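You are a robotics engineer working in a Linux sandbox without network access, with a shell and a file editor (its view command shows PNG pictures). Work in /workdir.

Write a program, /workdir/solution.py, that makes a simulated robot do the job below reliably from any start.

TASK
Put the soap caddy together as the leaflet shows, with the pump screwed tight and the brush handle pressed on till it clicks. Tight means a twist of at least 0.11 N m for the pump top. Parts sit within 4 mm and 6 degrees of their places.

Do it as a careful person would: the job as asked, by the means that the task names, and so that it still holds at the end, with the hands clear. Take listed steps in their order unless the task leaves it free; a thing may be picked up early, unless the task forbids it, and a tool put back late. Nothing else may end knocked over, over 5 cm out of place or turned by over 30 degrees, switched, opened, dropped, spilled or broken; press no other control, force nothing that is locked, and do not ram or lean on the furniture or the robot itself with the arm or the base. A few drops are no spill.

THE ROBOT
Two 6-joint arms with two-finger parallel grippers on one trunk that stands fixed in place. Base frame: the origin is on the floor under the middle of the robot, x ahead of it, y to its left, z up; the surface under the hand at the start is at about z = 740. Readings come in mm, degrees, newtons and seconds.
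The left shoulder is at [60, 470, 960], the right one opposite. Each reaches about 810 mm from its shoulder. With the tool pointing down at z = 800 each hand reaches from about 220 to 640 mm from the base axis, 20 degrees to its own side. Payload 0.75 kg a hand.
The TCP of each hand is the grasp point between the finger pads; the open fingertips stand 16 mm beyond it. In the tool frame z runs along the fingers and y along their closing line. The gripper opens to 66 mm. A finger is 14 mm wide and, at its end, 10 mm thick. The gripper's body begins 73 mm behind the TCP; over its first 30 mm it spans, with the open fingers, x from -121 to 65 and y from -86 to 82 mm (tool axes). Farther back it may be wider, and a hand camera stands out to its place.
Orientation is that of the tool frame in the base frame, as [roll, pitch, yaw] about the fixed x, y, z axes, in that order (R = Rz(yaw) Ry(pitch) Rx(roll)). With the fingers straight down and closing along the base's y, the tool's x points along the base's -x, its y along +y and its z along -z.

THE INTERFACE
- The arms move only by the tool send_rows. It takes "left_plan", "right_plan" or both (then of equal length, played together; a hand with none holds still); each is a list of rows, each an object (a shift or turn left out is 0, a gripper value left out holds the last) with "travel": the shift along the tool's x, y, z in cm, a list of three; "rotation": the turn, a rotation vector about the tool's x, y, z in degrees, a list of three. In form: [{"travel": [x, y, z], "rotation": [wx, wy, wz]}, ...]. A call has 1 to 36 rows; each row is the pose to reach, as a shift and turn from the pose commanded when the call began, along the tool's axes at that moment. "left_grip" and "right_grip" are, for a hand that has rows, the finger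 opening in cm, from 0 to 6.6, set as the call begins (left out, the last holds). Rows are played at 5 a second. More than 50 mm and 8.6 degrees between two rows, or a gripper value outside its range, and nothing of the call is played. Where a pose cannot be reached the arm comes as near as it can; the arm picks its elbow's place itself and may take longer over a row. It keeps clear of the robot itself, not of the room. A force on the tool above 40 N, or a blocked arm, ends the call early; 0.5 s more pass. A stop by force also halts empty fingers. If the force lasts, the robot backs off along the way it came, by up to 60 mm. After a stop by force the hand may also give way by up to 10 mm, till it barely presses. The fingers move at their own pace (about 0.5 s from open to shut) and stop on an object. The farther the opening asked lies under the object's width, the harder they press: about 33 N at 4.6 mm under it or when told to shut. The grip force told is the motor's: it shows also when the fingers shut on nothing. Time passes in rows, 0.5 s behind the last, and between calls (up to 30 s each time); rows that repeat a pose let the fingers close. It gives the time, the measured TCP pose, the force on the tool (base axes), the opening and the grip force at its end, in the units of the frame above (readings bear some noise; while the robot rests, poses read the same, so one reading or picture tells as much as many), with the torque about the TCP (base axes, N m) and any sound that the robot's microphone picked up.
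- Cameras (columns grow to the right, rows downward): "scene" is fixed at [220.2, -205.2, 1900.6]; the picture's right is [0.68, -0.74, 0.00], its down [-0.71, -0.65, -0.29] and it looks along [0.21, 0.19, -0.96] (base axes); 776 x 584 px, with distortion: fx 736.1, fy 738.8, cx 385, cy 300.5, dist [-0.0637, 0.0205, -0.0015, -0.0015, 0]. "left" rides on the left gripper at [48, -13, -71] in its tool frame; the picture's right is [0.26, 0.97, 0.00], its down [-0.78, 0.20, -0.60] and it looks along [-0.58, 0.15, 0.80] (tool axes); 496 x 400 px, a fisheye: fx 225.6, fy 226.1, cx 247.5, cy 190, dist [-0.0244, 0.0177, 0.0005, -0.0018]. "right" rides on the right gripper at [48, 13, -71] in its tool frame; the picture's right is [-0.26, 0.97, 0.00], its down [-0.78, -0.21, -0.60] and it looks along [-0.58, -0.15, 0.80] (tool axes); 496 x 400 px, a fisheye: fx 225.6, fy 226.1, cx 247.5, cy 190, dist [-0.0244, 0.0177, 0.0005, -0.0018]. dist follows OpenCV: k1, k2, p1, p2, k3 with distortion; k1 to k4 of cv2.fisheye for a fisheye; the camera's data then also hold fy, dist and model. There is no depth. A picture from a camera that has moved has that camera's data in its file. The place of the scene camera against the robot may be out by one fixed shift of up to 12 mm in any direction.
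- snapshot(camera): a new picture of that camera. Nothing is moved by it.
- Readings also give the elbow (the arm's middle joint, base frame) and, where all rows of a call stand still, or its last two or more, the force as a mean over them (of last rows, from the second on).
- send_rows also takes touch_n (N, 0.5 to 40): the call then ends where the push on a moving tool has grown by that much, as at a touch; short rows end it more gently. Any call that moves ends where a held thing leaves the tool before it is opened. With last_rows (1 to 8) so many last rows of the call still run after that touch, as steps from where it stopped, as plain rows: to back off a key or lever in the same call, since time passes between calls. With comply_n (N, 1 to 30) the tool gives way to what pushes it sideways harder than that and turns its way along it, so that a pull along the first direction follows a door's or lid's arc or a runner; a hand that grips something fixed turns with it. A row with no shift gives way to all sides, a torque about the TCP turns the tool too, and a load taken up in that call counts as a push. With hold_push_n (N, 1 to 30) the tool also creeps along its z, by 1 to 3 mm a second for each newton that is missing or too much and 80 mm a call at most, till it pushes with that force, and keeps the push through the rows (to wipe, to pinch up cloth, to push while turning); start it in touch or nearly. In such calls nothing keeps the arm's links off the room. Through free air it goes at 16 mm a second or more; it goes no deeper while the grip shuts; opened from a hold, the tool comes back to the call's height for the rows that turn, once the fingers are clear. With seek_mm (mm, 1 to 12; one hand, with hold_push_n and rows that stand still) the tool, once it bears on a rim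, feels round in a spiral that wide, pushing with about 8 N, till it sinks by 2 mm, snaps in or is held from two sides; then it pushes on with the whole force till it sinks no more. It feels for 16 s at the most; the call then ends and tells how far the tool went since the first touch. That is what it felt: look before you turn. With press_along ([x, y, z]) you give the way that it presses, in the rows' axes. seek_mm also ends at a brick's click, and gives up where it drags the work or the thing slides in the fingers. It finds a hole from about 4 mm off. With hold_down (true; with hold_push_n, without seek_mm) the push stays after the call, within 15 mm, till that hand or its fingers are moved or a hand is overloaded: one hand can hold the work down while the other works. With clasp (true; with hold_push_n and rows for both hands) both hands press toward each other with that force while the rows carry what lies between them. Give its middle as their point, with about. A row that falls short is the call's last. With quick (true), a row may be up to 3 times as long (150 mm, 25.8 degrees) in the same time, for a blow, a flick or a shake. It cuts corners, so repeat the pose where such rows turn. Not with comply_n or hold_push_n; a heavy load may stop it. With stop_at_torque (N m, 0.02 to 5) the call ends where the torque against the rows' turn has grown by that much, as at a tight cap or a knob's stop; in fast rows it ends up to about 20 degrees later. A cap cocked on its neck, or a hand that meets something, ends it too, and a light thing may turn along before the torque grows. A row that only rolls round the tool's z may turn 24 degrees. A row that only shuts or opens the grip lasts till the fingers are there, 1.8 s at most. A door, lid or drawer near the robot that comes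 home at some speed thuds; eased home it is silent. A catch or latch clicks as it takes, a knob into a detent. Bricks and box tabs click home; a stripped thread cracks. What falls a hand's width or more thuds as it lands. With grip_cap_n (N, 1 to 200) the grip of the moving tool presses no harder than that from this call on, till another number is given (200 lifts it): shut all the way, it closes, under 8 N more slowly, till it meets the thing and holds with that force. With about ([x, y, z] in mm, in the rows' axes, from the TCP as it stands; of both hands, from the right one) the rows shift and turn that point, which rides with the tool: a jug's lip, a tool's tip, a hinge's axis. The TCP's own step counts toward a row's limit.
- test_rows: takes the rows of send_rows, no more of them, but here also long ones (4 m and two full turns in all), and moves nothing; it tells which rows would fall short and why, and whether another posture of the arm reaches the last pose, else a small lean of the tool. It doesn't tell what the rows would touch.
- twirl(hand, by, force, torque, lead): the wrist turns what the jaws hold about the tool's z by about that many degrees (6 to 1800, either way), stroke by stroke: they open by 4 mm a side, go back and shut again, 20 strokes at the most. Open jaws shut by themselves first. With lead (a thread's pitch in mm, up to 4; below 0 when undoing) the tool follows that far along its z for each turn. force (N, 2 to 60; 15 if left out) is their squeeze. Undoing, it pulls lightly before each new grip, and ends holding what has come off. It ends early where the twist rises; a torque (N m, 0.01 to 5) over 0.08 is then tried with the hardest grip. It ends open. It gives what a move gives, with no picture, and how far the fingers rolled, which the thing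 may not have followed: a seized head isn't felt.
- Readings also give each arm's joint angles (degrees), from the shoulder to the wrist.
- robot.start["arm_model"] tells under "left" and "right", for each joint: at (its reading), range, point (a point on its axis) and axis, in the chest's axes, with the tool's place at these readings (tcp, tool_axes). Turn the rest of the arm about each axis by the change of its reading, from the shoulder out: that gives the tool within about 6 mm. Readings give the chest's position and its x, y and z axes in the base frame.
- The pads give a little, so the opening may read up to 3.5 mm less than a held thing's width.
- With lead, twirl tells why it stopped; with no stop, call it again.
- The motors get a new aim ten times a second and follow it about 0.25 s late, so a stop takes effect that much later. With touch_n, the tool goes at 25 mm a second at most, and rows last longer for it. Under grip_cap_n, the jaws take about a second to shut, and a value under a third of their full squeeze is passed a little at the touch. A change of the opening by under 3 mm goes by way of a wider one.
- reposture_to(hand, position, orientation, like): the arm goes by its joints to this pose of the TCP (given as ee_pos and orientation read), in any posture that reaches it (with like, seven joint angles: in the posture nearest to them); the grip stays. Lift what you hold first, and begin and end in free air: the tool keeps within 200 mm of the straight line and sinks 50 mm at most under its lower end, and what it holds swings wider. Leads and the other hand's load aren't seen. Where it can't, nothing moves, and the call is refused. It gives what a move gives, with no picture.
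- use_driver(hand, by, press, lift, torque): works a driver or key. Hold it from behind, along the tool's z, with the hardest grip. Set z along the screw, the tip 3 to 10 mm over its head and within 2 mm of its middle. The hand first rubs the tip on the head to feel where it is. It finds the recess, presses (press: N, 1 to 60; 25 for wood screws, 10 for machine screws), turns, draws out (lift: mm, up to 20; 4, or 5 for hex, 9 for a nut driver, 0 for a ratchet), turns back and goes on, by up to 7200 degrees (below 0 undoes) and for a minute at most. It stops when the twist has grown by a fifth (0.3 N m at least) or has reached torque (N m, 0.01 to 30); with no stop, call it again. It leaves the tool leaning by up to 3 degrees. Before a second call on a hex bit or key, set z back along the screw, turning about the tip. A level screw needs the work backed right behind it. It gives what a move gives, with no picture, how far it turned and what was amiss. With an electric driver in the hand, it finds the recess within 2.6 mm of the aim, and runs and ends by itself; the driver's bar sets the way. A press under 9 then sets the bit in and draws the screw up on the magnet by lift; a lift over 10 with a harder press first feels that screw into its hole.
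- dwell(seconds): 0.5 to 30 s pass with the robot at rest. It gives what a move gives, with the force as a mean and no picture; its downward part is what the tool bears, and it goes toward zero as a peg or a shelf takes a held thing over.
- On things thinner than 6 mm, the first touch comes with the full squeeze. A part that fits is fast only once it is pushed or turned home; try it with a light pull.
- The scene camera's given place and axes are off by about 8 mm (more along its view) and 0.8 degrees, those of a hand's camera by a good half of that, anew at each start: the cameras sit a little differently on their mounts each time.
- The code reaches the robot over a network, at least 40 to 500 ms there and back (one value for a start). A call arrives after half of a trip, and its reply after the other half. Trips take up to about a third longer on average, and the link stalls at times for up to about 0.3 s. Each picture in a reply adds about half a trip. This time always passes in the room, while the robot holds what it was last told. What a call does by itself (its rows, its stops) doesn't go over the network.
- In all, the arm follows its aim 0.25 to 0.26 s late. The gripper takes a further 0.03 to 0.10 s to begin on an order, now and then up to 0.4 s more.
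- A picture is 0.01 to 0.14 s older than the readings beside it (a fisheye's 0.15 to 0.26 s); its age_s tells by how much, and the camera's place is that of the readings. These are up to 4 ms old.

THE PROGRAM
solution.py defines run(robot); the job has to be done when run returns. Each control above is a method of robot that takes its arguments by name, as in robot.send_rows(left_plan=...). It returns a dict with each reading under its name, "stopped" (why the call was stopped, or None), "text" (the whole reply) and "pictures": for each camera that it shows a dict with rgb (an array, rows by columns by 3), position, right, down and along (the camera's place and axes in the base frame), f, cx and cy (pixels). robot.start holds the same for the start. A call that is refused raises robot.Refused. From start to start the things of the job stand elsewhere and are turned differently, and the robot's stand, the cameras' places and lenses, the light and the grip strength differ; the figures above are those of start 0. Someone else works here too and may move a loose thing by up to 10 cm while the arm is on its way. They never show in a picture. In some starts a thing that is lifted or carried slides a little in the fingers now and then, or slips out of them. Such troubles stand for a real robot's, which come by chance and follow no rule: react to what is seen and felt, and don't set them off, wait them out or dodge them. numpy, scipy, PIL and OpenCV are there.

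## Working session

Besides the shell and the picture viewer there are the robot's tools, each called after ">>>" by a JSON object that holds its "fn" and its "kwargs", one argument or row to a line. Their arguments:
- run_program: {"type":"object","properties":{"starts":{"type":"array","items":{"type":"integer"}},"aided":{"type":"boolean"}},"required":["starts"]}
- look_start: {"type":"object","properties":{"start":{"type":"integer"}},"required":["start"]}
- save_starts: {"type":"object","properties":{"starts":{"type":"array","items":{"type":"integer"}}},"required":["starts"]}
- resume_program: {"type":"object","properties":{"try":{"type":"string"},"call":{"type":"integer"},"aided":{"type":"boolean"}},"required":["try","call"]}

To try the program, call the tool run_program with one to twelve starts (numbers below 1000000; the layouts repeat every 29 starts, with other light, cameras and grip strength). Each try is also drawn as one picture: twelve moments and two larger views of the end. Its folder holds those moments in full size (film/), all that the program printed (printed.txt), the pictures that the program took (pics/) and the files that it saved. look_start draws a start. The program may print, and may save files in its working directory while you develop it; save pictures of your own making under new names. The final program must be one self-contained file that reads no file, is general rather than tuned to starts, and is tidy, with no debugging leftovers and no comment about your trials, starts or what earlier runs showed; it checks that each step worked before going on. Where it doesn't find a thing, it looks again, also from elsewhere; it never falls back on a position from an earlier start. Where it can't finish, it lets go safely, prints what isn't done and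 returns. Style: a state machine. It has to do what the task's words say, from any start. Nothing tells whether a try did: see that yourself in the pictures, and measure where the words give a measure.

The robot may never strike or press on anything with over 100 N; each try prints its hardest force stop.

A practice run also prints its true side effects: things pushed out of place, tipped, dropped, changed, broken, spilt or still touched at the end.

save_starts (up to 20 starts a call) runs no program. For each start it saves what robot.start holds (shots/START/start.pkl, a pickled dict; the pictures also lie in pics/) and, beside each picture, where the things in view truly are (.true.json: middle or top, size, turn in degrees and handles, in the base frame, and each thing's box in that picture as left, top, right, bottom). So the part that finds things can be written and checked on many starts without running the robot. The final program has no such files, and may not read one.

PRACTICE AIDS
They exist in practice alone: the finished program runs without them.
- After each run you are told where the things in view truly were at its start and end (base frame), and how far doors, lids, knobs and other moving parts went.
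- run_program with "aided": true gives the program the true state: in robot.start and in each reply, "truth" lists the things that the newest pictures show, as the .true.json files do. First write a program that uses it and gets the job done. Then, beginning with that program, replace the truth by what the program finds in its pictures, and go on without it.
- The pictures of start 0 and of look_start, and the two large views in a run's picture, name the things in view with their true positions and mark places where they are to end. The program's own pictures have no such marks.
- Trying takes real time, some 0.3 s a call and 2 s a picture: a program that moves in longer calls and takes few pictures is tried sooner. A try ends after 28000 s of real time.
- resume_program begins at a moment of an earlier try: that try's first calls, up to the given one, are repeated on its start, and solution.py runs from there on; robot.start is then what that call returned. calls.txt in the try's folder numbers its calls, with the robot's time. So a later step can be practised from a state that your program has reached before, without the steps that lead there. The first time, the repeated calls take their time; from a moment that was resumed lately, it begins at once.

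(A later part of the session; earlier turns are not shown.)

```bash
cd /workdir; cat src/f_plan.py | sed -n '94,420p'
```

```text
# ---------------------------------------------------------------- planning

def block(low, high, berth):
    s = Shape(berth)
    s.box(GROUND, low, high, 0)
    s.points = s.done().corners
    return s, I4


FURNITURE = [block((150, -900, 600), (1200, 900, TABLE), 0), block((-300, -700, 600), (178, 700, 835), 10)]
SIDE_BENCH = block((150, 0, 600), (1200, 600, TABLE), 0)[0]
WORKSPACE = np.array([220.0, -430, TABLE]), np.array([780.0, 430, TABLE + 150])
STANDOFF, RISE, HOVER = 55.0, 35.0, 14.0


def other(hand):
    return HANDS[hand == "left"]


def strain(q):
    """How ill a posture suits fine work: stretched out, near a joint's end or with a straight wrist. Infinite if it is none."""
    if q is None or (q < JOINT_MIN).any() or (q > JOINT_MAX).any():
        return np.inf
    ends = np.maximum(0, 1 - np.minimum(q - JOINT_MIN, JOINT_MAX - q) / [10, 10, 25, 10, 10, 15])
    return 3 * ends @ ends + 4 * max(0, 1 - abs(q[4]) / 25) ** 2 + (q[3] / 90) ** 2 + 0.3 * (q[5] / 160) ** 2


def sunk(name, grip):
    """How far a part reaches in between the fingers, near enough to be touched by them."""
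    x, y, z = (apply(inv(grip.tool), SHAPES[name].points) - FINGERTIP).T
    return -z[(np.abs(x) < 9 - 0.3 * z) & (np.abs(y) > grip.width / 2 - 8) & (np.abs(y) < grip.opening / 2 + 12)].min(initial=-5)


def backed(M, distance):
    return M @ pose(-distance * UP)


class Planner:
    """Chooses ways and viewpoints that the arms reach and that keep clear of everything."""

    def __init__(self, world):
        self.world = world
        self.area = np.array([[250.0, -330], [600, 330]])
        self.cramped = False  # whether it makes do with shallow grips and with less room over the benches
        self.home = {hand: self.parking(hand) for hand in HANDS}

    def parking(self, hand):
        """The posture at the table's side in which an arm hides least of it from the scene camera."""
        eye, ahead = self.world.eye("scene")[:3, 3], inverse(hand, pose((300, SHOULDER[hand][1], 980), DOWN))
        rays = unit(np.stack(np.meshgrid(*np.linspace(*WORKSPACE, 16).T), -1).reshape(-1, 3) - eye)

        def cost(q):
            return np.isfinite(cast_all(arm_things(hand, q, WIDE), eye, rays)[0]).mean() + abs(q[0]) / 1000

        return min((ahead + [turn * np.sign(SHOULDER[hand][1]), 0, 0, 0, 0, 0] for turn in range(0, 81, 20)), key=cost)

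    def loose(self, without=()):
        """The parts that no hand holds."""
        return self.world.parts([*without, *(n for hand in HANDS for n in self.world.riders(hand))])

    def obstacles(self, without=()):
        """Those parts, the furniture, the benches to both sides, and all room where an unseen leaflet might stand."""
        edges = max(self.area[1, 1], 330) + 60, min(self.area[0, 1], -330) - 660
        benches = [(SIDE_BENCH, pose((0, y, 25 if self.cramped else 90))) for y in edges]
        wall = [(SHAPES["leaflet"], pose((self.area[1, 0] + 15, y, TABLE), rot_z(-90))) for y in (-210, 210)]
        return self.loose(without) + FURNITURE + benches + ([] if "leaflet" in self.world.base else wall)

    def load(self, hand):
        """The parts in a hand, with their poses in the tool's frame."""
        back = inv(self.world.where(hand))
        return [(SHAPES[n], back @ self.world.where(n)) for n in self.world.riders(hand)]

    def moving(self, hand, q, opening=None):
        things = arm_things(hand, q, self.world.opening[hand] if opening is None else opening)
        return things[:3] + [(shape, things[0][1] @ M) for shape, M in self.load(hand)]

    def goal(self, place):
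        """The pose of a place; if its holder isn't in its own place yet, the pose that it will have."""
        holder = place.holder
        if holder in PLACES and self.world.holder.get(holder) != PLACES[holder].holder:
            return self.goal(PLACES[holder]) @ place.seat
        return (I4 if holder is None else self.world.where(holder)) @ place.seat

    def miss(self, name):
        """How a part lies against its place, turned as near as may be: its shift where it enters its guide, and its turn."""
        place = PLACES[name]
        D = pose(-place.entry * UP) @ inv(self.goal(place)) @ self.world.where(name) @ pose(place.entry * UP)
        yaw = heading(D[:3, 0])
        return between(I4, D @ pose(R=rot_z(-yaw if place.turns == ROUND else wrapped(yaw, 180) - yaw)))

    def off_centre(self, name):
        """The shift that would set the bottle or the brush head in the middle of its cell over the dish."""
        middle = self.goal(PLACES["frame"]) @ PLACES[name].seat
        return (middle - self.world.where(name))[:3, 3] * [1, 1, 0]

    def seated(self, name):
        """Whether a part is down in its guides; beside them or on top of them it would be farther off."""
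        place, miss, corners = PLACES[name], self.miss(name), SHAPES[name].corners
        tipped = (corners @ from_vector(miss[3:])[2] - corners[:, 2]).max()
        return norm(miss[:2]) < place.play + 4.5 and -14 < miss[2] < place.drop - max(0, tipped - 2.5) and norm(miss[3:]) < 7

    def settle(self, name):
        """Enters a seated part as resting in its place."""
        world, place, miss = self.world, PLACES[name], self.miss(name)
        M = world.where(name) if place.turns == ROUND else self.goal(place) @ nudge(miss)
        world.put(name, M, place.holder, [1, 1, 1, 1, 1, 3 if place.turns == ROUND else 0.6])
        seat = place.seat @ pose(R=rot_z(heading((inv(self.goal(place)) @ M)[:3, 0]) * (place.turns == ROUND)))
        lean = 0.3 if name in ("grid", "frame", "bottle", "head") else 2
        world.expect(name, seat, [place.play + 0.5, place.play + 0.5, 20 if name == "pump" else 0.3, lean, lean, 20])

    def rise(self, name):
        """How far a part has to go straight up to be clear of the others."""
        M, others = self.world.where(name), self.loose([name] + self.world.riders(name))
        return next((h for h in np.arange(RISE, 120, 10) if clearance([(SHAPES[name], shifted(M, h * UP))], others, 6) >= 6), RISE)

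    # -- ways

    def raised(self, hand, q, height):
        """A posture with the tool that much higher, drawn in if it has to be."""
        M = shifted(forward(hand, q), height * UP)
        inward = unit((SHOULDER[hand] - backed(M, HAND)[:3, 3]) * [1, 1, 0])
        for pull in range(0, 200, 10):
            lifted = inverse(hand, shifted(M, pull * inward), q)
            if lifted is not None and lifted[2] > min(q[2], 30) and (lifted[3:] > JOINT_MIN[3:]).all() and (lifted[3:] < JOINT_MAX[3:]).all():
                return lifted
        return q

    def route(self, hand, end, opening=None, over_table=True):
        """Postures that lead an arm to the posture end, well clear of things and with a load kept over the table; None if there are none."""
        start = self.world.joints(hand)
        fixed = self.obstacles() + self.moving(other(hand), self.world.joints(other(hand))) + self.world.arm(other(hand))[3:]
        load, opening = self.load(hand), self.world.opening[hand] if opening is None else opening

        def gap(q, limit):
            things = arm_things(hand, q, opening)
            return clearance(things[:3] + [(shape, things[0][1] @ M) for shape, M in load], fixed, limit)

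        def length(a, b):
            return np.abs(b - a) @ [9, 9, 7, 3, 4, 2.5]

        ends = [(start, gap(start, 20)), (end, gap(end, 20))]
        if ends[1][1] < 0:
            return None

        @functools.lru_cache(maxsize=None)
        def free(a, b, margin):
            a, b, done = np.array(a), np.array(b), 0.0
            while done < length(a, b):
                q = a + (b - a) * done / length(a, b)
                need = min(margin, *(g - 1.5 + 0.05 * length(q, e) for e, g in ends))
                room = gap(q, need + 45) - need
                if room < 0:
                    return False
                done += max(room, 10)
            return True

        heights = (70, 120, 180) if self.world.lost else (0, 30, 70, 120, 180)
        outs, ins = ([self.raised(hand, q, h) for h in heights] for q in (start, end))
        hubs = [self.home[hand]]
        if load and over_table:
            middles = [self.area.mean(0) + [0, side * np.sign(SHOULDER[hand][1])] for side in (120, 240)]
            hubs = [q for q in (inverse(hand, pose((*xy, z), DOWN)) for xy in middles for z in (900, 980)) if q is not None]
        ways = [[start, a, b, end] for a in outs for b in ins]
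        ways += [[start, a, np.r_[c[:5], (a[5] + b[5]) / 2], b, end] for a in outs for b in ins for c in (self.raised(hand, (a + b) / 2, 90), *hubs)]
        ways.sort(key=lambda way: sum(length(a, b) + 40 * (length(a, b) > 1) for a, b in zip(way, way[1:])))
        for margin, way in itertools.product((20, 8), ways):
            if all(free(tuple(a), tuple(b), margin) for a, b in zip(way, way[1:])):
                return [b for a, b in zip(way, way[1:]) if length(a, b) > 1] or [end]
        return None

    # -- viewpoints

    def viewpoint(self, hand, subjects, point, keep_off=(), shun=()):
        """The posture from which a hand's camera tells most about how the subjects (shapes with poses) lie at a point.

        keep_off are things to come, which it leaves room for and looks past; shun are postures not to take again.
        """
        world = self.world
        fixed = self.obstacles()
        sight = unit(np.array([-0.36, 0, 0.93]))
        options = []
        for azimuth, slope, distance, roll in itertools.product(range(0, 360, 30), (20, 35, 55, 75), (160, 210, 270, 340), range(0, 360, 90)):
            R = rot_z(azimuth) @ rot_y(90 + slope) @ rot_z(roll) @ aligning(sight, UP)
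            M = pose(point - R @ (distance * sight + world.mount(hand)[:3, 3]), R)
            q = inverse(hand, M)
            if strain(q) < 4 and all(np.abs(q - s).max() > 25 for s in shun):
                options.append((q, M))
        hiding = self.loose() + list(keep_off[:3]) + list(subjects)
        scored = []
        for q, M in options:
            eye = M @ world.mount(hand)
            doubt = sum(np.linalg.inv(self.information(eye, hiding + [(finger_shape(WIDE), M)], *s, point)) for s in subjects)
            weights = np.array([1, 1, 0.5, 1, 1, 1])
            scored.append((np.log(np.diag(doubt) @ weights) + 0.15 * strain(q) + 0.002 * np.abs(q - world.joints(hand)).max(), q))
        for _, q in sorted(scored, key=lambda s: s[0]):
            things = arm_things(hand, q, WIDE)[:3]
            if clearance(things, fixed, 15) >= 15 and clearance(things, keep_off, 10) >= 10:
                return q
        return None

    @staticmethod
    def information(eye, things, shape, M, point):
        """What the edges of a shape that are in sight tell about its shift at a point and its turn."""
        points, stretches, _ = shape.samples(apply(inv(M), eye[:3, 3]))
        step = len(points) // 60 + 1
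        points, stretches = apply(M, points[::step]), stretches[::step] @ M[:3, :3].T * step
        far, rays = norm(points - eye[:3, 3]), unit(points - eye[:3, 3])
        local = rays @ eye[:3, :3]
        seen = (local[:, 2] > 0.55) & (np.abs(local[:, 1]) < 0.7) & (cast_all(things, eye[:3, 3], rays)[0] > far - 1.5)
        across = np.cross(stretches, rays)[seen]
        rates = np.c_[unit(across), np.radians(np.cross(points[seen] - point, unit(across)))]
        return (rates.T * norm(across) * (150 / far[seen]) ** 3) @ rates / 10 + np.eye(6) / 4


class Leg(NamedTuple):
    """A move of a part in one grip. With a grip of no width the part is dragged."""

    cost: float
    hand: str
    grip: Grip
    place: Place
    then: object = None  # the leg of the other hand, which takes the part over in the air


class Moves:
    """Finds the cheapest way to bring a part to its place: in one grip, from hand to hand, or by a spot on the table."""

    def __init__(self, planner, name, failed):
        """failed are legs that led to trouble; grips like theirs cost more."""
        world = planner.world
        self.planner, self.world, self.name, self.shape, self.failed = planner, world, name, SHAPES[name], failed
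        self.others, self.obstacles = (things([name] + world.riders(name)) for things in (planner.loose, planner.obstacles))
        self.source, self.memo = Place(None, world.where(name), (planner.rise(name) - HOVER,)), {}
        self.ends = [Place(None, planner.goal(PLACES[name].turned(a)), PLACES[name].gates, (a,)) for a in PLACES[name].turns]
        self.holder = world.holder[name] if world.holder[name] in HANDS else None
        self.all = self.legs(GRIPS[name] + SHALLOW_GRIPS.get(name, []) * planner.cramped)
        self.first = self.all
        if self.holder:
            width = world.opening[self.holder]
            grip = Grip(inv(self.source.seat) @ world.where(self.holder), width, min(WIDE, width + 12), 0)
            self.first = [Leg(0, self.holder, grip, self.source)]

    def legs(self, grips):
        return [Leg(g.cost + self.shyness(hand, g), hand, g, self.source) for hand in HANDS for g in grips]

    def shyness(self, hand, grip):
        return 1.5 * sum(leg.hand == hand and np.abs((leg.grip.tool - grip.tool) * [50, 50, 50, 1]).max() < 15 for leg in self.failed)

    # -- costs

    def remembered(self, function, leg, place):
        if place is self.source and self.holder:
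            return 0.0
        M, lift = place.seat @ leg.grip.tool, max(RISE, place.entry + HOVER)
        key = function.__name__, leg.hand, lift, leg.grip.width, (np.round(M[:3] * [50, 50, 50, 1]) + 0.0).tobytes()
        if key not in self.memo:
            self.memo[key] = function(leg, M, lift, place)
        return self.memo[key]

    def reach(self, leg, place):
        """The cost of the postures that grip the part at a place, come and go there, and rise from there."""
        def reach(leg, M, lift, _):
            cost = 0.5 * (1 + M[2, 2]) + strain(inverse(leg.hand, M)) if M[2, 2] < 0.2 else np.inf
            if cost < np.inf and strain(inverse(leg.hand, backed(M, STANDOFF))) < np.inf:
                return cost + 0.3 * strain(inverse(leg.hand, shifted(M, (lift + 6) * UP)))
            return np.inf

        return self.remembered(reach, leg, place)

    def room(self, leg, place):
        """The cost of how near those postures come to things."""
        def room(leg, M, lift, place):
            least, grip = 10, leg.grip
            for N, lifted in [(backed(M, d), False) for d in (0, 15, STANDOFF)] + [(shifted(M, f * lift * UP), True) for f in (0, 0.5, 1)]:
                q = inverse(leg.hand, N)
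                if q is None:
                    return np.inf
                things = arm_things(leg.hand, q, grip.width if lifted else grip.opening)[:3]
                things[0] = things[0][0], shifted(N, 3 * UP)  # the fingertips may touch what the part stands on
                least = clearance(things, self.obstacles, least)
                if not lifted and not (leg.hand == self.holder and leg.grip is self.first[0].grip):
                    least = clearance([(finger_shape(grip.opening), N), things[1]], [(self.shape, place.seat)], least - 2) + 2
                if least < 1:
                    return np.inf
            return 4 / least - 0.4

        return self.remembered(room, leg, place)

    def ranked(self, legs, *also):
        """The legs that can be done, the cheapest first, with the costs at their places and at those other places."""
        heap = [(leg.cost + sum(self.reach(leg, p) for p in (*also, leg.place)), i, False) for i, leg in enumerate(legs)]
        heapq.heapify(heap)
        while heap and heap[0][0] < np.inf:
            cost, i, whole = heapq.heappop(heap)
            if whole:
                yield legs[i]._replace(cost=cost)
                continue
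            for place in (*also, legs[i].place):
                cost += self.room(legs[i], place) if cost < np.inf else 0
            heapq.heappush(heap, (cost, i, True))

    def cheapest(self, legs, count):
        """For each hand the cheapest so many of the legs that differ in their grips."""
        found = {}
        for hand in HANDS:
            goal = len(found) + count
            for leg in self.ranked([leg for leg in legs if leg.hand == hand]):
                found.setdefault((hand, id(leg.grip)), leg)
                if len(found) == goal:
                    break
        return list(found.values())

    def to_ends(self, legs):
        return [leg._replace(place=end) for leg in legs for end in self.ends]

    def true_end(self, leg):
        return leg._replace(place=PLACES[self.name].turned(*leg.place.turns))

    # -- ways

    def direct(self):
        legs = [leg for leg in self.first if self.reach(leg, self.source) < np.inf]
        if self.holder:
            legs = [leg._replace(cost=2 * self.shyness(leg.hand, leg.grip)) for leg in legs]
        leg = next(self.ranked(self.to_ends(legs), self.source), None)
        return leg and self.true_end(leg)
```

```bash
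cd /workdir; grep -v -E '^    arrive|^   look' runs/045_start206/trace.txt | cut -c1-180 | head -70; echo; grep -v -E '^    arrive|^   look' runs/044_start189/trace.txt | cut -c1-180 | sed -n '/approach rail/,$p' | head -50
```

```text
0 survey None t=0 real=0
3 calibrate None t=8 real=136
17 choose None t=84 real=213
18 approach pump t=84 real=218 right cost 3.7 z [ 0.9  0.2 -0.3] at [-10.7  -2.9  41. ] w 5 to bottle False
24 grip pump t=97 real=235
  width 3.7 of 5 [ 0.1 -0.6  0.2 -0.1 -0.2  0.1]
27 lift pump t=104 real=240
   adopt pump [0.71] [0. 0. 0. 0. 0. 0.]
   adopt pump [0.7, 0.84, 0.79, 0.92, 0.52] [-16.6  -3.7   7.4  -8.   41.5  -0. ]
  slid [-16.9  -3.8   7.5  -8.1  41.7  -0.1] sunk 5.0 24.24896983807748
The pump has slid to the fingertips.
29 put_back pump t=106 real=248
In put_back: the right arm doesn't reach
29 recover pump t=106 real=248
32 choose pump t=114 real=258
32 carry pump t=114 real=265
In carry: the right arm stopped: stopped in row 21 (right hand): the held thing left the tool; the commanded pose is now the measured one
33 recover pump t=128 real=283
37 choose pump t=134 real=288
37 seek pump t=134 real=288
   adopt pump [0.93, 0.94, 0.79, 0.78, 0.77, 0.85, 0.93, 0.93] [ 2.6 -0.2  0.7 -0.2 -2.6  3.1]
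43 choose pump t=165 real=342
44 approach pump t=165 real=355 left cost 3.0 z [ 0.8  0.5 -0.3] at [-9.6 -5.6 41. ] w 5 to bottle False
51 grip pump t=202 real=383
  width 3.7 of 5 [ 1.6  0.1 -0.1  0.   0.4 -0. ]
54 lift pump t=210 real=389
   adopt pump [0.6] [0. 0. 0. 0. 0. 0.]
   adopt pump [0.6, 0.82, 0.49, 0.47, 0.48] [-13.3  -8.2   4.5 -15.4  24.7   0.3]
  slid [-12.7  -7.8   5.9 -15.1  24.3   0.3] sunk 7.913028032292182 24.19044663229491
The pump has slid to the fingertips.
56 put_back pump t=212 real=398
57 release pump t=221 real=411
In release: the left arm doesn't reach
60 recover pump t=225 real=416
In recover: the left arm doesn't reach
63 recover pump t=228 real=419
In recover: the left arm doesn't reach
66 recover pump t=232 real=423
In recover: the left arm doesn't reach
69 recover pump t=236 real=428
In recover: the left arm doesn't reach
72 recover pump t=240 real=432
In recover: the left arm doesn't reach
75 recover pump t=244 real=435
In recover: the left arm doesn't reach
78 recover pump t=248 real=439
In recover: the left arm doesn't reach
81 recover pump t=251 real=443
In recover: the left arm doesn't reach
84 recover pump t=255 real=446
In recover: the left arm doesn't reach
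87 recover pump t=259 real=450
In recover: the left arm doesn't reach
90 recover pump t=263 real=454
In recover: the left arm doesn't reach
93 recover pump t=266 real=458
In recover: the left arm doesn't reach
96 recover pump t=270 real=462
In recover: the left arm doesn't reach
99 recover pump t=274 real=465
In recover: the left arm doesn't reach
102 recover pump t=278 real=470
In recover: the left arm doesn't reach
105 recover pump t=282 real=474
In recover: the left arm doesn't reach
108 recover pump t=285 real=477
In recover: the left arm doesn't reach
111 recover pump t=289 real=481
In recover: the left arm doesn't reach
114 recover pump t=293 real=485

478 approach rail t=1204 real=2461 left cost 6.2 z [-0.6  0.8 -0. ] at [ 27.4  -7.8 135.2] w 18 to dish False
485 grip rail t=1248 real=2498
  width 17.0 of 18 [ 0.3  0.8 -0.4 -0.2 -0.   0. ]
489 lift rail t=1257 real=2505
  slid [ 0.5 -0.5 -0.  -0.5 -0.3  0.8] sunk 26.497172125117935 29.61977051641907
491 carry rail t=1259 real=2510
In carry: the left arm stopped: stopped in row 11 (left hand): the held thing left the tool; the commanded pose is now the measured one
492 recover rail t=1266 real=2520
496 choose rail t=1272 real=2525
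496 seek rail t=1272 real=2525
   adopt rail [0.96, 0.96, 0.0, 0.55, 0.0, 0.56, 0.96, 0.96] [-0.7  1.   0.7  0.1 -0.1  0.4]
503 choose rail t=1316 real=2600
504 approach rail t=1316 real=2623 left cost 10.5 z [ 0.  1. -0.] at [ 22.   -9.5 135.2] w 18 to None True
511 grip rail t=1358 real=2657
  width 16.9 of 18 [ 0.6 -1.9  2.3  0.5  0.2  0.4]
514 lift rail t=1365 real=2663
  slid [ 0.6 -1.4  0.1  0.2  0.1 -0.3] sunk 17.586840964140926 15.559508646656383
516 carry rail t=1367 real=2668
519 approach rail t=1381 real=2691 right cost 0.9 z [ 0.  -0.5 -0.9] at [-22.    4.8 143.4] w 18 to dish False
523 grip rail t=1392 real=2712
  width 16.8 of 18 [-0.6  0.9 -0.8 -0.3 -0.2 -0.3]
529 lift rail t=1404 real=2731
  slid [-0.5 -1.1 -0.9 -0.2 -0.1 -0.2] sunk 14.852901658677254 15.803328406604265
530 carry rail t=1404 real=2734
532 watch rail t=1419 real=2760
533 insert rail t=1436 real=2797
  hover [ 1.5  1.4 31.4 -0.1  0.2 -0.3] [0.3 0.2 0.2 0.1 0.1 0.1]
  settled [-0.   0.  28.3 -0.1  0.  -0. ]
  lowered 12.0 [-0.2  0.2 11.4 -0.1  0.   0.1]
  lowered 0.0 [ 0.2  0.1  0.9  0.1  0.2 -0.1]
545 press rail t=1460 real=2842
  pressed [ 0.3  0.1  0.  -0.3  0.3  0.2] [-0.3, 0.2, 12.3] 1
548 release rail t=1462 real=2853
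552 check rail t=1471 real=2870
  placed rail [ 0.2  0.  -0.  -0.1  0.3  0.1]
554 choose rail t=1471 real=2876
554 inspect rail t=1471 real=2876
In inspect: the left arm has no clear way
555 recover rail t=1483 real=2891
556 choose rail t=1485 real=2894
556 inspect rail t=1485 real=2894
In inspect: the left arm has no clear way
556 recover rail t=1485 real=2897
557 choose rail t=1490 real=2901
557 inspect rail t=1490 real=2901
In inspect: the left arm has no clear way
557 recover rail t=1490 real=2905
558 choose rail t=1495 real=2909
558 inspect rail t=1495 real=2909
In inspect: the left arm has no clear way
```

```bash
cd /workdir; echo '{}' > dev.json; wc -l src/*.py; cat mk.sh; ls runs | tail -30
```

```text
   178 src/a_geo.py
   287 src/b_shape.py
    48 src/c_hand.py
   241 src/d_view.py
   562 src/e_world.py
   536 src/f_plan.py
   266 src/g_arm.py
   647 src/h_job.py
  2765 total
#!/bin/bash
# usage: mk.sh extra files...   builds solution.py from src
cd /workdir; cat src/[a-z]_*.py | grep -v '^from [a-z]_[a-z]* import \*' > solution.py; for f in "$@"; do cat $f >> solution.py; done; python -m py_compile solution.py
042_start187
042_start188
042_start189
042_start190
042_start191
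043_start191
043_start192
043_start193
043_start194
043_start195
043_start196
043_start197
043_start198
043_start199
043_start200
044_start189
044_start194
044_start201
044_start202
044_start203
044_start204
044_start205
044_start206
044_start207
044_start208
045_start195
045_start196
045_start203
045_start206
045_start208
```

```bash
cd /workdir; cat src/g_arm.py
```

```text
from f_plan import *
# ---------------------------------------------------------------- moving and looking

STIFFNESS = np.array([3.5, 3.8, 3.8, 3.2, 3.8, 0.19])  # of the joints, N m a degree
RUN_UP = np.array([0.5, 0.6, 0.7, 0.7, 0.7, 0.7])
EMPTY, FIRM = 1.5, 5.0  # fingers that hold something are wider apart and press harder than this


class Trouble(Exception):
    """Something didn't go as planned."""


def tool_read(reading, hand):
    R = Rotation.from_euler("xyz", reading[f"{hand}_orientation"], degrees=True).as_matrix()
    return pose(reading[f"{hand}_ee_pos"] + SHOULDER[hand] - SHOULDER_READ[hand], R)


def joints_read(reading, hand):
    """An arm's joint angles; the tool's pose tells them more finely than their own reading."""
    q = np.array(reading[f"{hand}_joint angles"])[[0, 1, 3, 4, 5, 6]] * JOINT_SIGN[hand]
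    fine = inverse(hand, tool_read(reading, hand), q)
    return fine if fine is not None and np.abs(fine - q).max() < 0.3 else q


def dead_band(hand, q):
    """The middle and the half width of the range in which each joint rests off its command."""
    elbow, wrist, M = arm_links(hand, q)
    out, fore = rot_z(q[0])[:, 0], rot_z(q[0]) @ rot_y(q[1] + q[2]) @ rot_z(q[3])
    upper, lower, tool = (elbow - SHOULDER[hand]) @ out / 300, (wrist - elbow) @ out / 300, M[:3, 2] @ out
    load, weight = 0.6 * upper + 0.4 * lower + 0.1 * tool, np.cross(UP, M[:3, 2])
    middle = np.array([0, 1.55 * load, 0.38 * (lower + 0.25 * tool), 0.6 * weight @ fore[:, 2], 0.23 * weight @ fore[:, 1], 0])
    return middle, np.array([0.17, 0.1 + 0.9 * abs(load), 0.37, 0.2, 0.2, 0.16])


class Friction:
    """Learns by how much an arm's dead bands are shifted and widened, from where its joints come to rest."""

    def __init__(self, hand):
        self.hand = hand
        self.x, self.P = np.r_[np.zeros(6), np.ones(6)], np.diag([0.3] * 6 + [0.2] * 6) ** 2

    def band(self, q):
        middle, half = dead_band(self.hand, q)
        return middle + self.x[:6], half * self.x[6:]

    def drift(self, sigma):
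        self.P[:6, :6] += np.diag(sigma * np.array([0.6, 1, 1, 1, 1, 1])) ** 2

    def learn(self, q, command, way):
        """Takes in a posture that the joints slid into, each in its way (0 for one that didn't)."""
        middle, half = self.band(q)
        slid = way != 0
        H = np.c_[np.eye(6), -np.diag(way * dead_band(self.hand, q)[1])][slid]
        scatter = np.linalg.pinv(jacobian(self.hand, q, forward(self.hand, q)[:3, 3]), 0.01) * ([0.35] * 3 + [0.12] * 3)
        spread = H @ self.P @ H.T + (scatter @ scatter.T + 0.06**2 * np.eye(6))[np.ix_(slid, slid)]
        miss = (q - command - middle + way * half)[slid]
        if slid.any() and np.minimum(np.abs(miss), np.abs(miss + self.x[:6][slid])).max() < 1.5:
            gain = self.P @ H.T @ np.linalg.inv(spread)
            self.x, self.P = self.x + gain @ miss, self.P - gain @ H @ self.P


def eased(points, hand, pace):
    """Rows along a path of joint angles: at most pace mm a row, starting and ending gently."""
    points = np.vstack([np.linspace(a, b, 2 + int(np.abs(b - a).max() / 3)) for a, b in zip(points, points[1:])])
    poses = [forward(hand, q) for q in points]
    steps = [between(a, b) for a, b in zip(poses, poses[1:])]
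    length = np.r_[0, np.cumsum([max(norm(d[:3]), 4.2 * norm(d[3:]), 3.5 * np.abs(b - a).max(), 1e-6)
                                 for d, a, b in zip(steps, points, points[1:])])]
    marks = [0.0]
    while marks[-1] < length[-1] - 0.01:
        left = length[-1] - marks[-1]
        marks.append(marks[-1] + min(pace, 6 + marks[-1], 1.0 + 0.5 * left, left))
    return np.column_stack([np.interp(marks[1:] or marks, length, c) for c in points.T])


class Rig:
    """Moves the arms to true poses, leading each joint by its friction, and feeds what is read and seen to the estimate."""

    def __init__(self, robot):
        self.robot, self.world = robot, World(robot.start["pictures"]["scene"])
        self.planner = Planner(self.world)
        self.friction = {hand: Friction(hand) for hand in HANDS}
        self.clicks = 0
        self.take(robot.start)
        self.command = {hand: self.world.q[hand] - dead_band(hand, self.world.q[hand])[0] for hand in HANDS}

    def take(self, reading):
        self.reading = reading
        self.clicks += any(sound in str(reading.get("heard")) for sound in ("snap", "click"))
        for hand in HANDS:
            self.world.read(hand, joints_read(reading, hand), reading[f"{hand}_gripper_width"])

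    def send(self, hand, commands, **options):
        """Plays rows of commanded joint angles."""
        rows = []
        for a, b in zip([self.command[hand], *commands], commands):
            d = between(forward(hand, a), forward(hand, b))
            rows += list(np.linspace(a, b, 2 + int(max(norm(d[:3]) / 48, norm(d[3:]) / 8.3)))[1:])
        for first in range(0, len(rows), 36):
            back = inv(forward(hand, self.command[hand]))
            steps = [back @ forward(hand, q) for q in rows[first:first + 36]]
            plan = [{"travel": (D[:3, 3] / 10).tolist(), "rotation": to_vector(D[:3, :3]).tolist()} for D in steps]
            try:
                self.take(self.robot.send_rows(**{f"{hand}_plan": plan}, **options))
            except self.robot.Refused as refusal:
                raise Trouble(f"the {hand} arm's move was refused: {refusal}") from refusal
            stopped, short = self.reading["stopped"], "out of reach" in self.reading["text"]
            self.command[hand] = rows[first:first + 36][-1]
            if stopped or short or np.abs(self.world.q[hand] - self.command[hand]).max() > 8:
                self.command[hand] = self.world.q[hand] - (0 if stopped else self.friction[hand].band(self.world.q[hand])[0])
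                self.friction[hand].drift(0.5)
                raise Trouble(f"the {hand} arm " + (f"stopped: {stopped}" if stopped else "fell short"))
            if self.world.held(hand) and not self.gripping(hand):
                raise Trouble(f"the {self.world.held(hand)} has left the fingers")

    def play(self, hand, postures, touching=False, pushes=0.0, at_point=FINGERTIP, **options):
        """Goes through postures (true joint angles), one a row. A joint that has hardly to move is left to stick.

        pushes are the newtons with which a point of the tool is to bear down in each row.
        """
        friction, start = self.friction[hand], self.world.q[hand]
        at, way, run, commands = start.copy(), np.zeros(6), np.zeros(6), []
        for true, push in zip(postures, np.broadcast_to(pushes, len(postures))):
            q = true - self.world.joint_error(hand)
            step = q - at
            onward = step * way > 0
            going = onward | (np.abs(step) > 0.12)
            run[going] = (onward * run + np.abs(step))[going]
            way[going], at[going] = np.sign(step)[going], q[going]
            middle, half = friction.band(q)
            torque = -push * np.degrees(jacobian(hand, true, apply(forward(hand, true), at_point))[2]) / 1000
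            commands.append(at - middle + way * half + torque / STIFFNESS)
        self.send(hand, commands, **options)
        friction.drift(np.clip(0.01 * np.abs(at - start).max(), 0.02, 0.25))
        self.note = self.world.q[hand] - at, way * (run > 0.4)  # DEV
        if not touching:
            friction.learn(self.world.q[hand], commands[-1], way * (run > 0.4))

    def posture(self, hand, M):
        q = inverse(hand, M, self.world.joints(hand))
        if q is None or (q < JOINT_MIN - [5, 5, 10, 5, 5, 5]).any() or (q > JOINT_MAX + 5).any():
            raise Trouble(f"the {hand} arm doesn't reach")
        return q

    def line(self, hand, M, pace=12, **options):
        """Moves the tool straight to a pose."""
        start = self.world.where(hand)
        d = between(start, M)
        way = [self.posture(hand, start @ nudge(f * d)) for f in np.linspace(0, 1, 2 + int(norm(d[:3]) / 12))]
        self.play(hand, eased(way, hand, pace), **options)

    def press(self, hand, M, force, point):
        """Takes the tool to a pose where it is in touch, and lets a point of it (in its frame) bear down with a force."""
        postures = eased([self.world.joints(hand), self.posture(hand, M)], hand, 4)
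        pushes = np.r_[np.zeros(len(postures)), np.linspace(0, force, 2 + int(force / 4))[1:], force, force]
        self.play(hand, postures[np.minimum(np.arange(len(pushes)), len(postures) - 1)], True, pushes, point)

    def arrive(self, hand, M, point, along, within, tries=3):
        """Brings the tool to a pose from which it will go along a direction, till a point (in its frame) is within so many mm.

        A joint at rest jumps when it breaks free, so all of them take a short run-up, as much along that direction as may be.
        """
        q = self.posture(hand, M)
        J = jacobian(hand, q, apply(M, point))
        sideways = I3 - np.outer(along, along)
        ahead = np.linalg.pinv(J, 0.01) @ np.r_[6 * along, 0, 0, 0]
        runs = [np.where(np.abs(ahead) > 0.2, np.sign(ahead), signs) * np.maximum(np.abs(ahead), RUN_UP)
                for signs in itertools.product(SIDES, repeat=6)]
        run = min(runs, key=lambda r: norm(sideways @ J[:3] @ r) - 0.5 * along @ J[:3] @ r)
        for passable in [0] * tries + [4.5, 4.5, 6]:
            now = self.world.where(hand)
            miss = apply(now, point) - apply(M, point)
            there = norm(sideways @ miss) < within and abs(miss @ along) < 1 + within and norm(between(now, M)[3:]) < 0.3 + 0.2 * within
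            if there or norm(miss) < passable:
                return
            start = eased([self.world.joints(hand), q - run], hand, 10)
            self.play(hand, np.r_[start[:max(1, len(start) - 3)], [q - f * run for f in (1, 1, 0.6, 0.3, 0.13, 0.04, 0)]])
            print("    arrive", apply(self.world.where(hand), point) - apply(M, point), self.note[0] * 10)  # DEV
        self.friction[hand] = Friction(hand)
        raise Trouble(f"the {hand} arm is held up")

    def travel(self, hand, q, opening=None):
        """Takes an arm to a posture by a clear way; the other arm makes room if it has to and can."""
        if q is None:
            raise Trouble(f"the {hand} arm doesn't reach")
        way = self.planner.route(hand, q, opening)
        if way is None and not self.world.held(other(hand)) and not self.parked(other(hand)):
            for arm in (other(hand), hand, other(hand)):
                if not self.parked(other(hand)):
                    self.make_room(arm)
            way = self.planner.route(hand, q, opening)
        if way is None and self.world.held(hand):
            way = self.planner.route(hand, q, opening, over_table=False)
        if way is None:
            raise Trouble(f"the {hand} arm has no clear way")
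        self.play(hand, eased([self.world.joints(hand), *way], hand, 30), **({} if opening is None else {f"{hand}_grip": opening / 10}))

    def make_room(self, hand):
        """Parks an arm if it has a clear way."""
        way = None if self.parked(hand) else self.planner.route(hand, self.planner.home[hand])
        if way:
            self.play(hand, eased([self.world.joints(hand), *way], hand, 30))

    def gripping(self, hand):
        return self.world.opening[hand] > EMPTY and self.reading[f"{hand}_grip_force"] > FIRM

    def parked(self, hand):
        return np.abs(self.world.joints(hand) - self.planner.home[hand]).max() < 5

    def park(self, *hands):
        for hand in hands:
            if not self.parked(hand) and not self.world.held(hand):
                self.travel(hand, self.planner.home[hand])

    def withdraw(self, hand, opening, distance=STANDOFF):
        """Opens the fingers and draws them straight back, as far as the arm goes."""
        self.relax(hand)
        self.fingers(hand, opening)
        ends = (backed(self.world.where(hand), f * distance) for f in (1, 0.75, 0.5, 0.25, 0))
        self.line(hand, next((M for M in ends if strain(inverse(hand, M)) < np.inf), self.world.where(hand)), 8)

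    def relax(self, hand):
        """Lets an arm stop pushing."""
        self.play(hand, np.array([self.world.joints(hand)]), touching=True)

    def fingers(self, hand, opening, **options):
        self.send(hand, [self.command[hand]], **{f"{hand}_grip": float(min(opening, WIDE)) / 10}, **options)
        return self.world.opening[hand]

    def views(self, *cameras):
        pictures = [self.robot.snapshot(camera=camera)["pictures"][camera] for camera in cameras]
        return [self.world.view(camera, cam) for camera, cam in zip(cameras, pictures)]

    def observe(self, views, *names, beside=()):
        """Refines the estimate with pictures, by the named parts and those beside them first, and gives the parts that were seen.

        A named part that should show but doesn't fit is searched for; if that fails, it is lost.
        """
        world = self.world
        seen, fits = world.look_all(views, (*beside, *names))
        for name in names:
            shares = fits.get(name)
            if shares and (min(shares) < SURE_FIT if world.holder[name] in (*HANDS, "bottle") else name not in seen):
                if not world.regain(views, name):
                    world.lost.append(name)
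                    raise Trouble(f"the {name} isn't where it should be")
                seen.add(name)
        if "pump" in names and world.holder["pump"] == "bottle":
            world.aim_nozzle(views)
        return seen

    def look(self, cameras, *names, beside=()):
        return self.observe(self.views(*cameras), *names, beside=beside)

    def look_around(self, name, M, shun):
        """Pictures of a part at a pose by the free hands, from postures unlike those in shun, to which they are added."""
        middle, cameras, keep_off = apply(M, SHAPES[name].middle), [], [(SHAPES[name], M)]
        for hand in sorted(HANDS, key=lambda hand: norm(SHOULDER[hand] - middle)):
            q = None if self.world.held(hand) else self.planner.viewpoint(hand, keep_off[-1:], middle, keep_off, shun)
            if q is not None and (not cameras or self.planner.route(hand, q, WIDE)):
                self.travel(hand, q, WIDE)
                cameras.append(hand)
                shun.append(q)
            if hand in cameras or self.world.held(hand):
                keep_off = self.planner.moving(hand, self.world.joints(hand)) + keep_off
        return self.views(*cameras)
```

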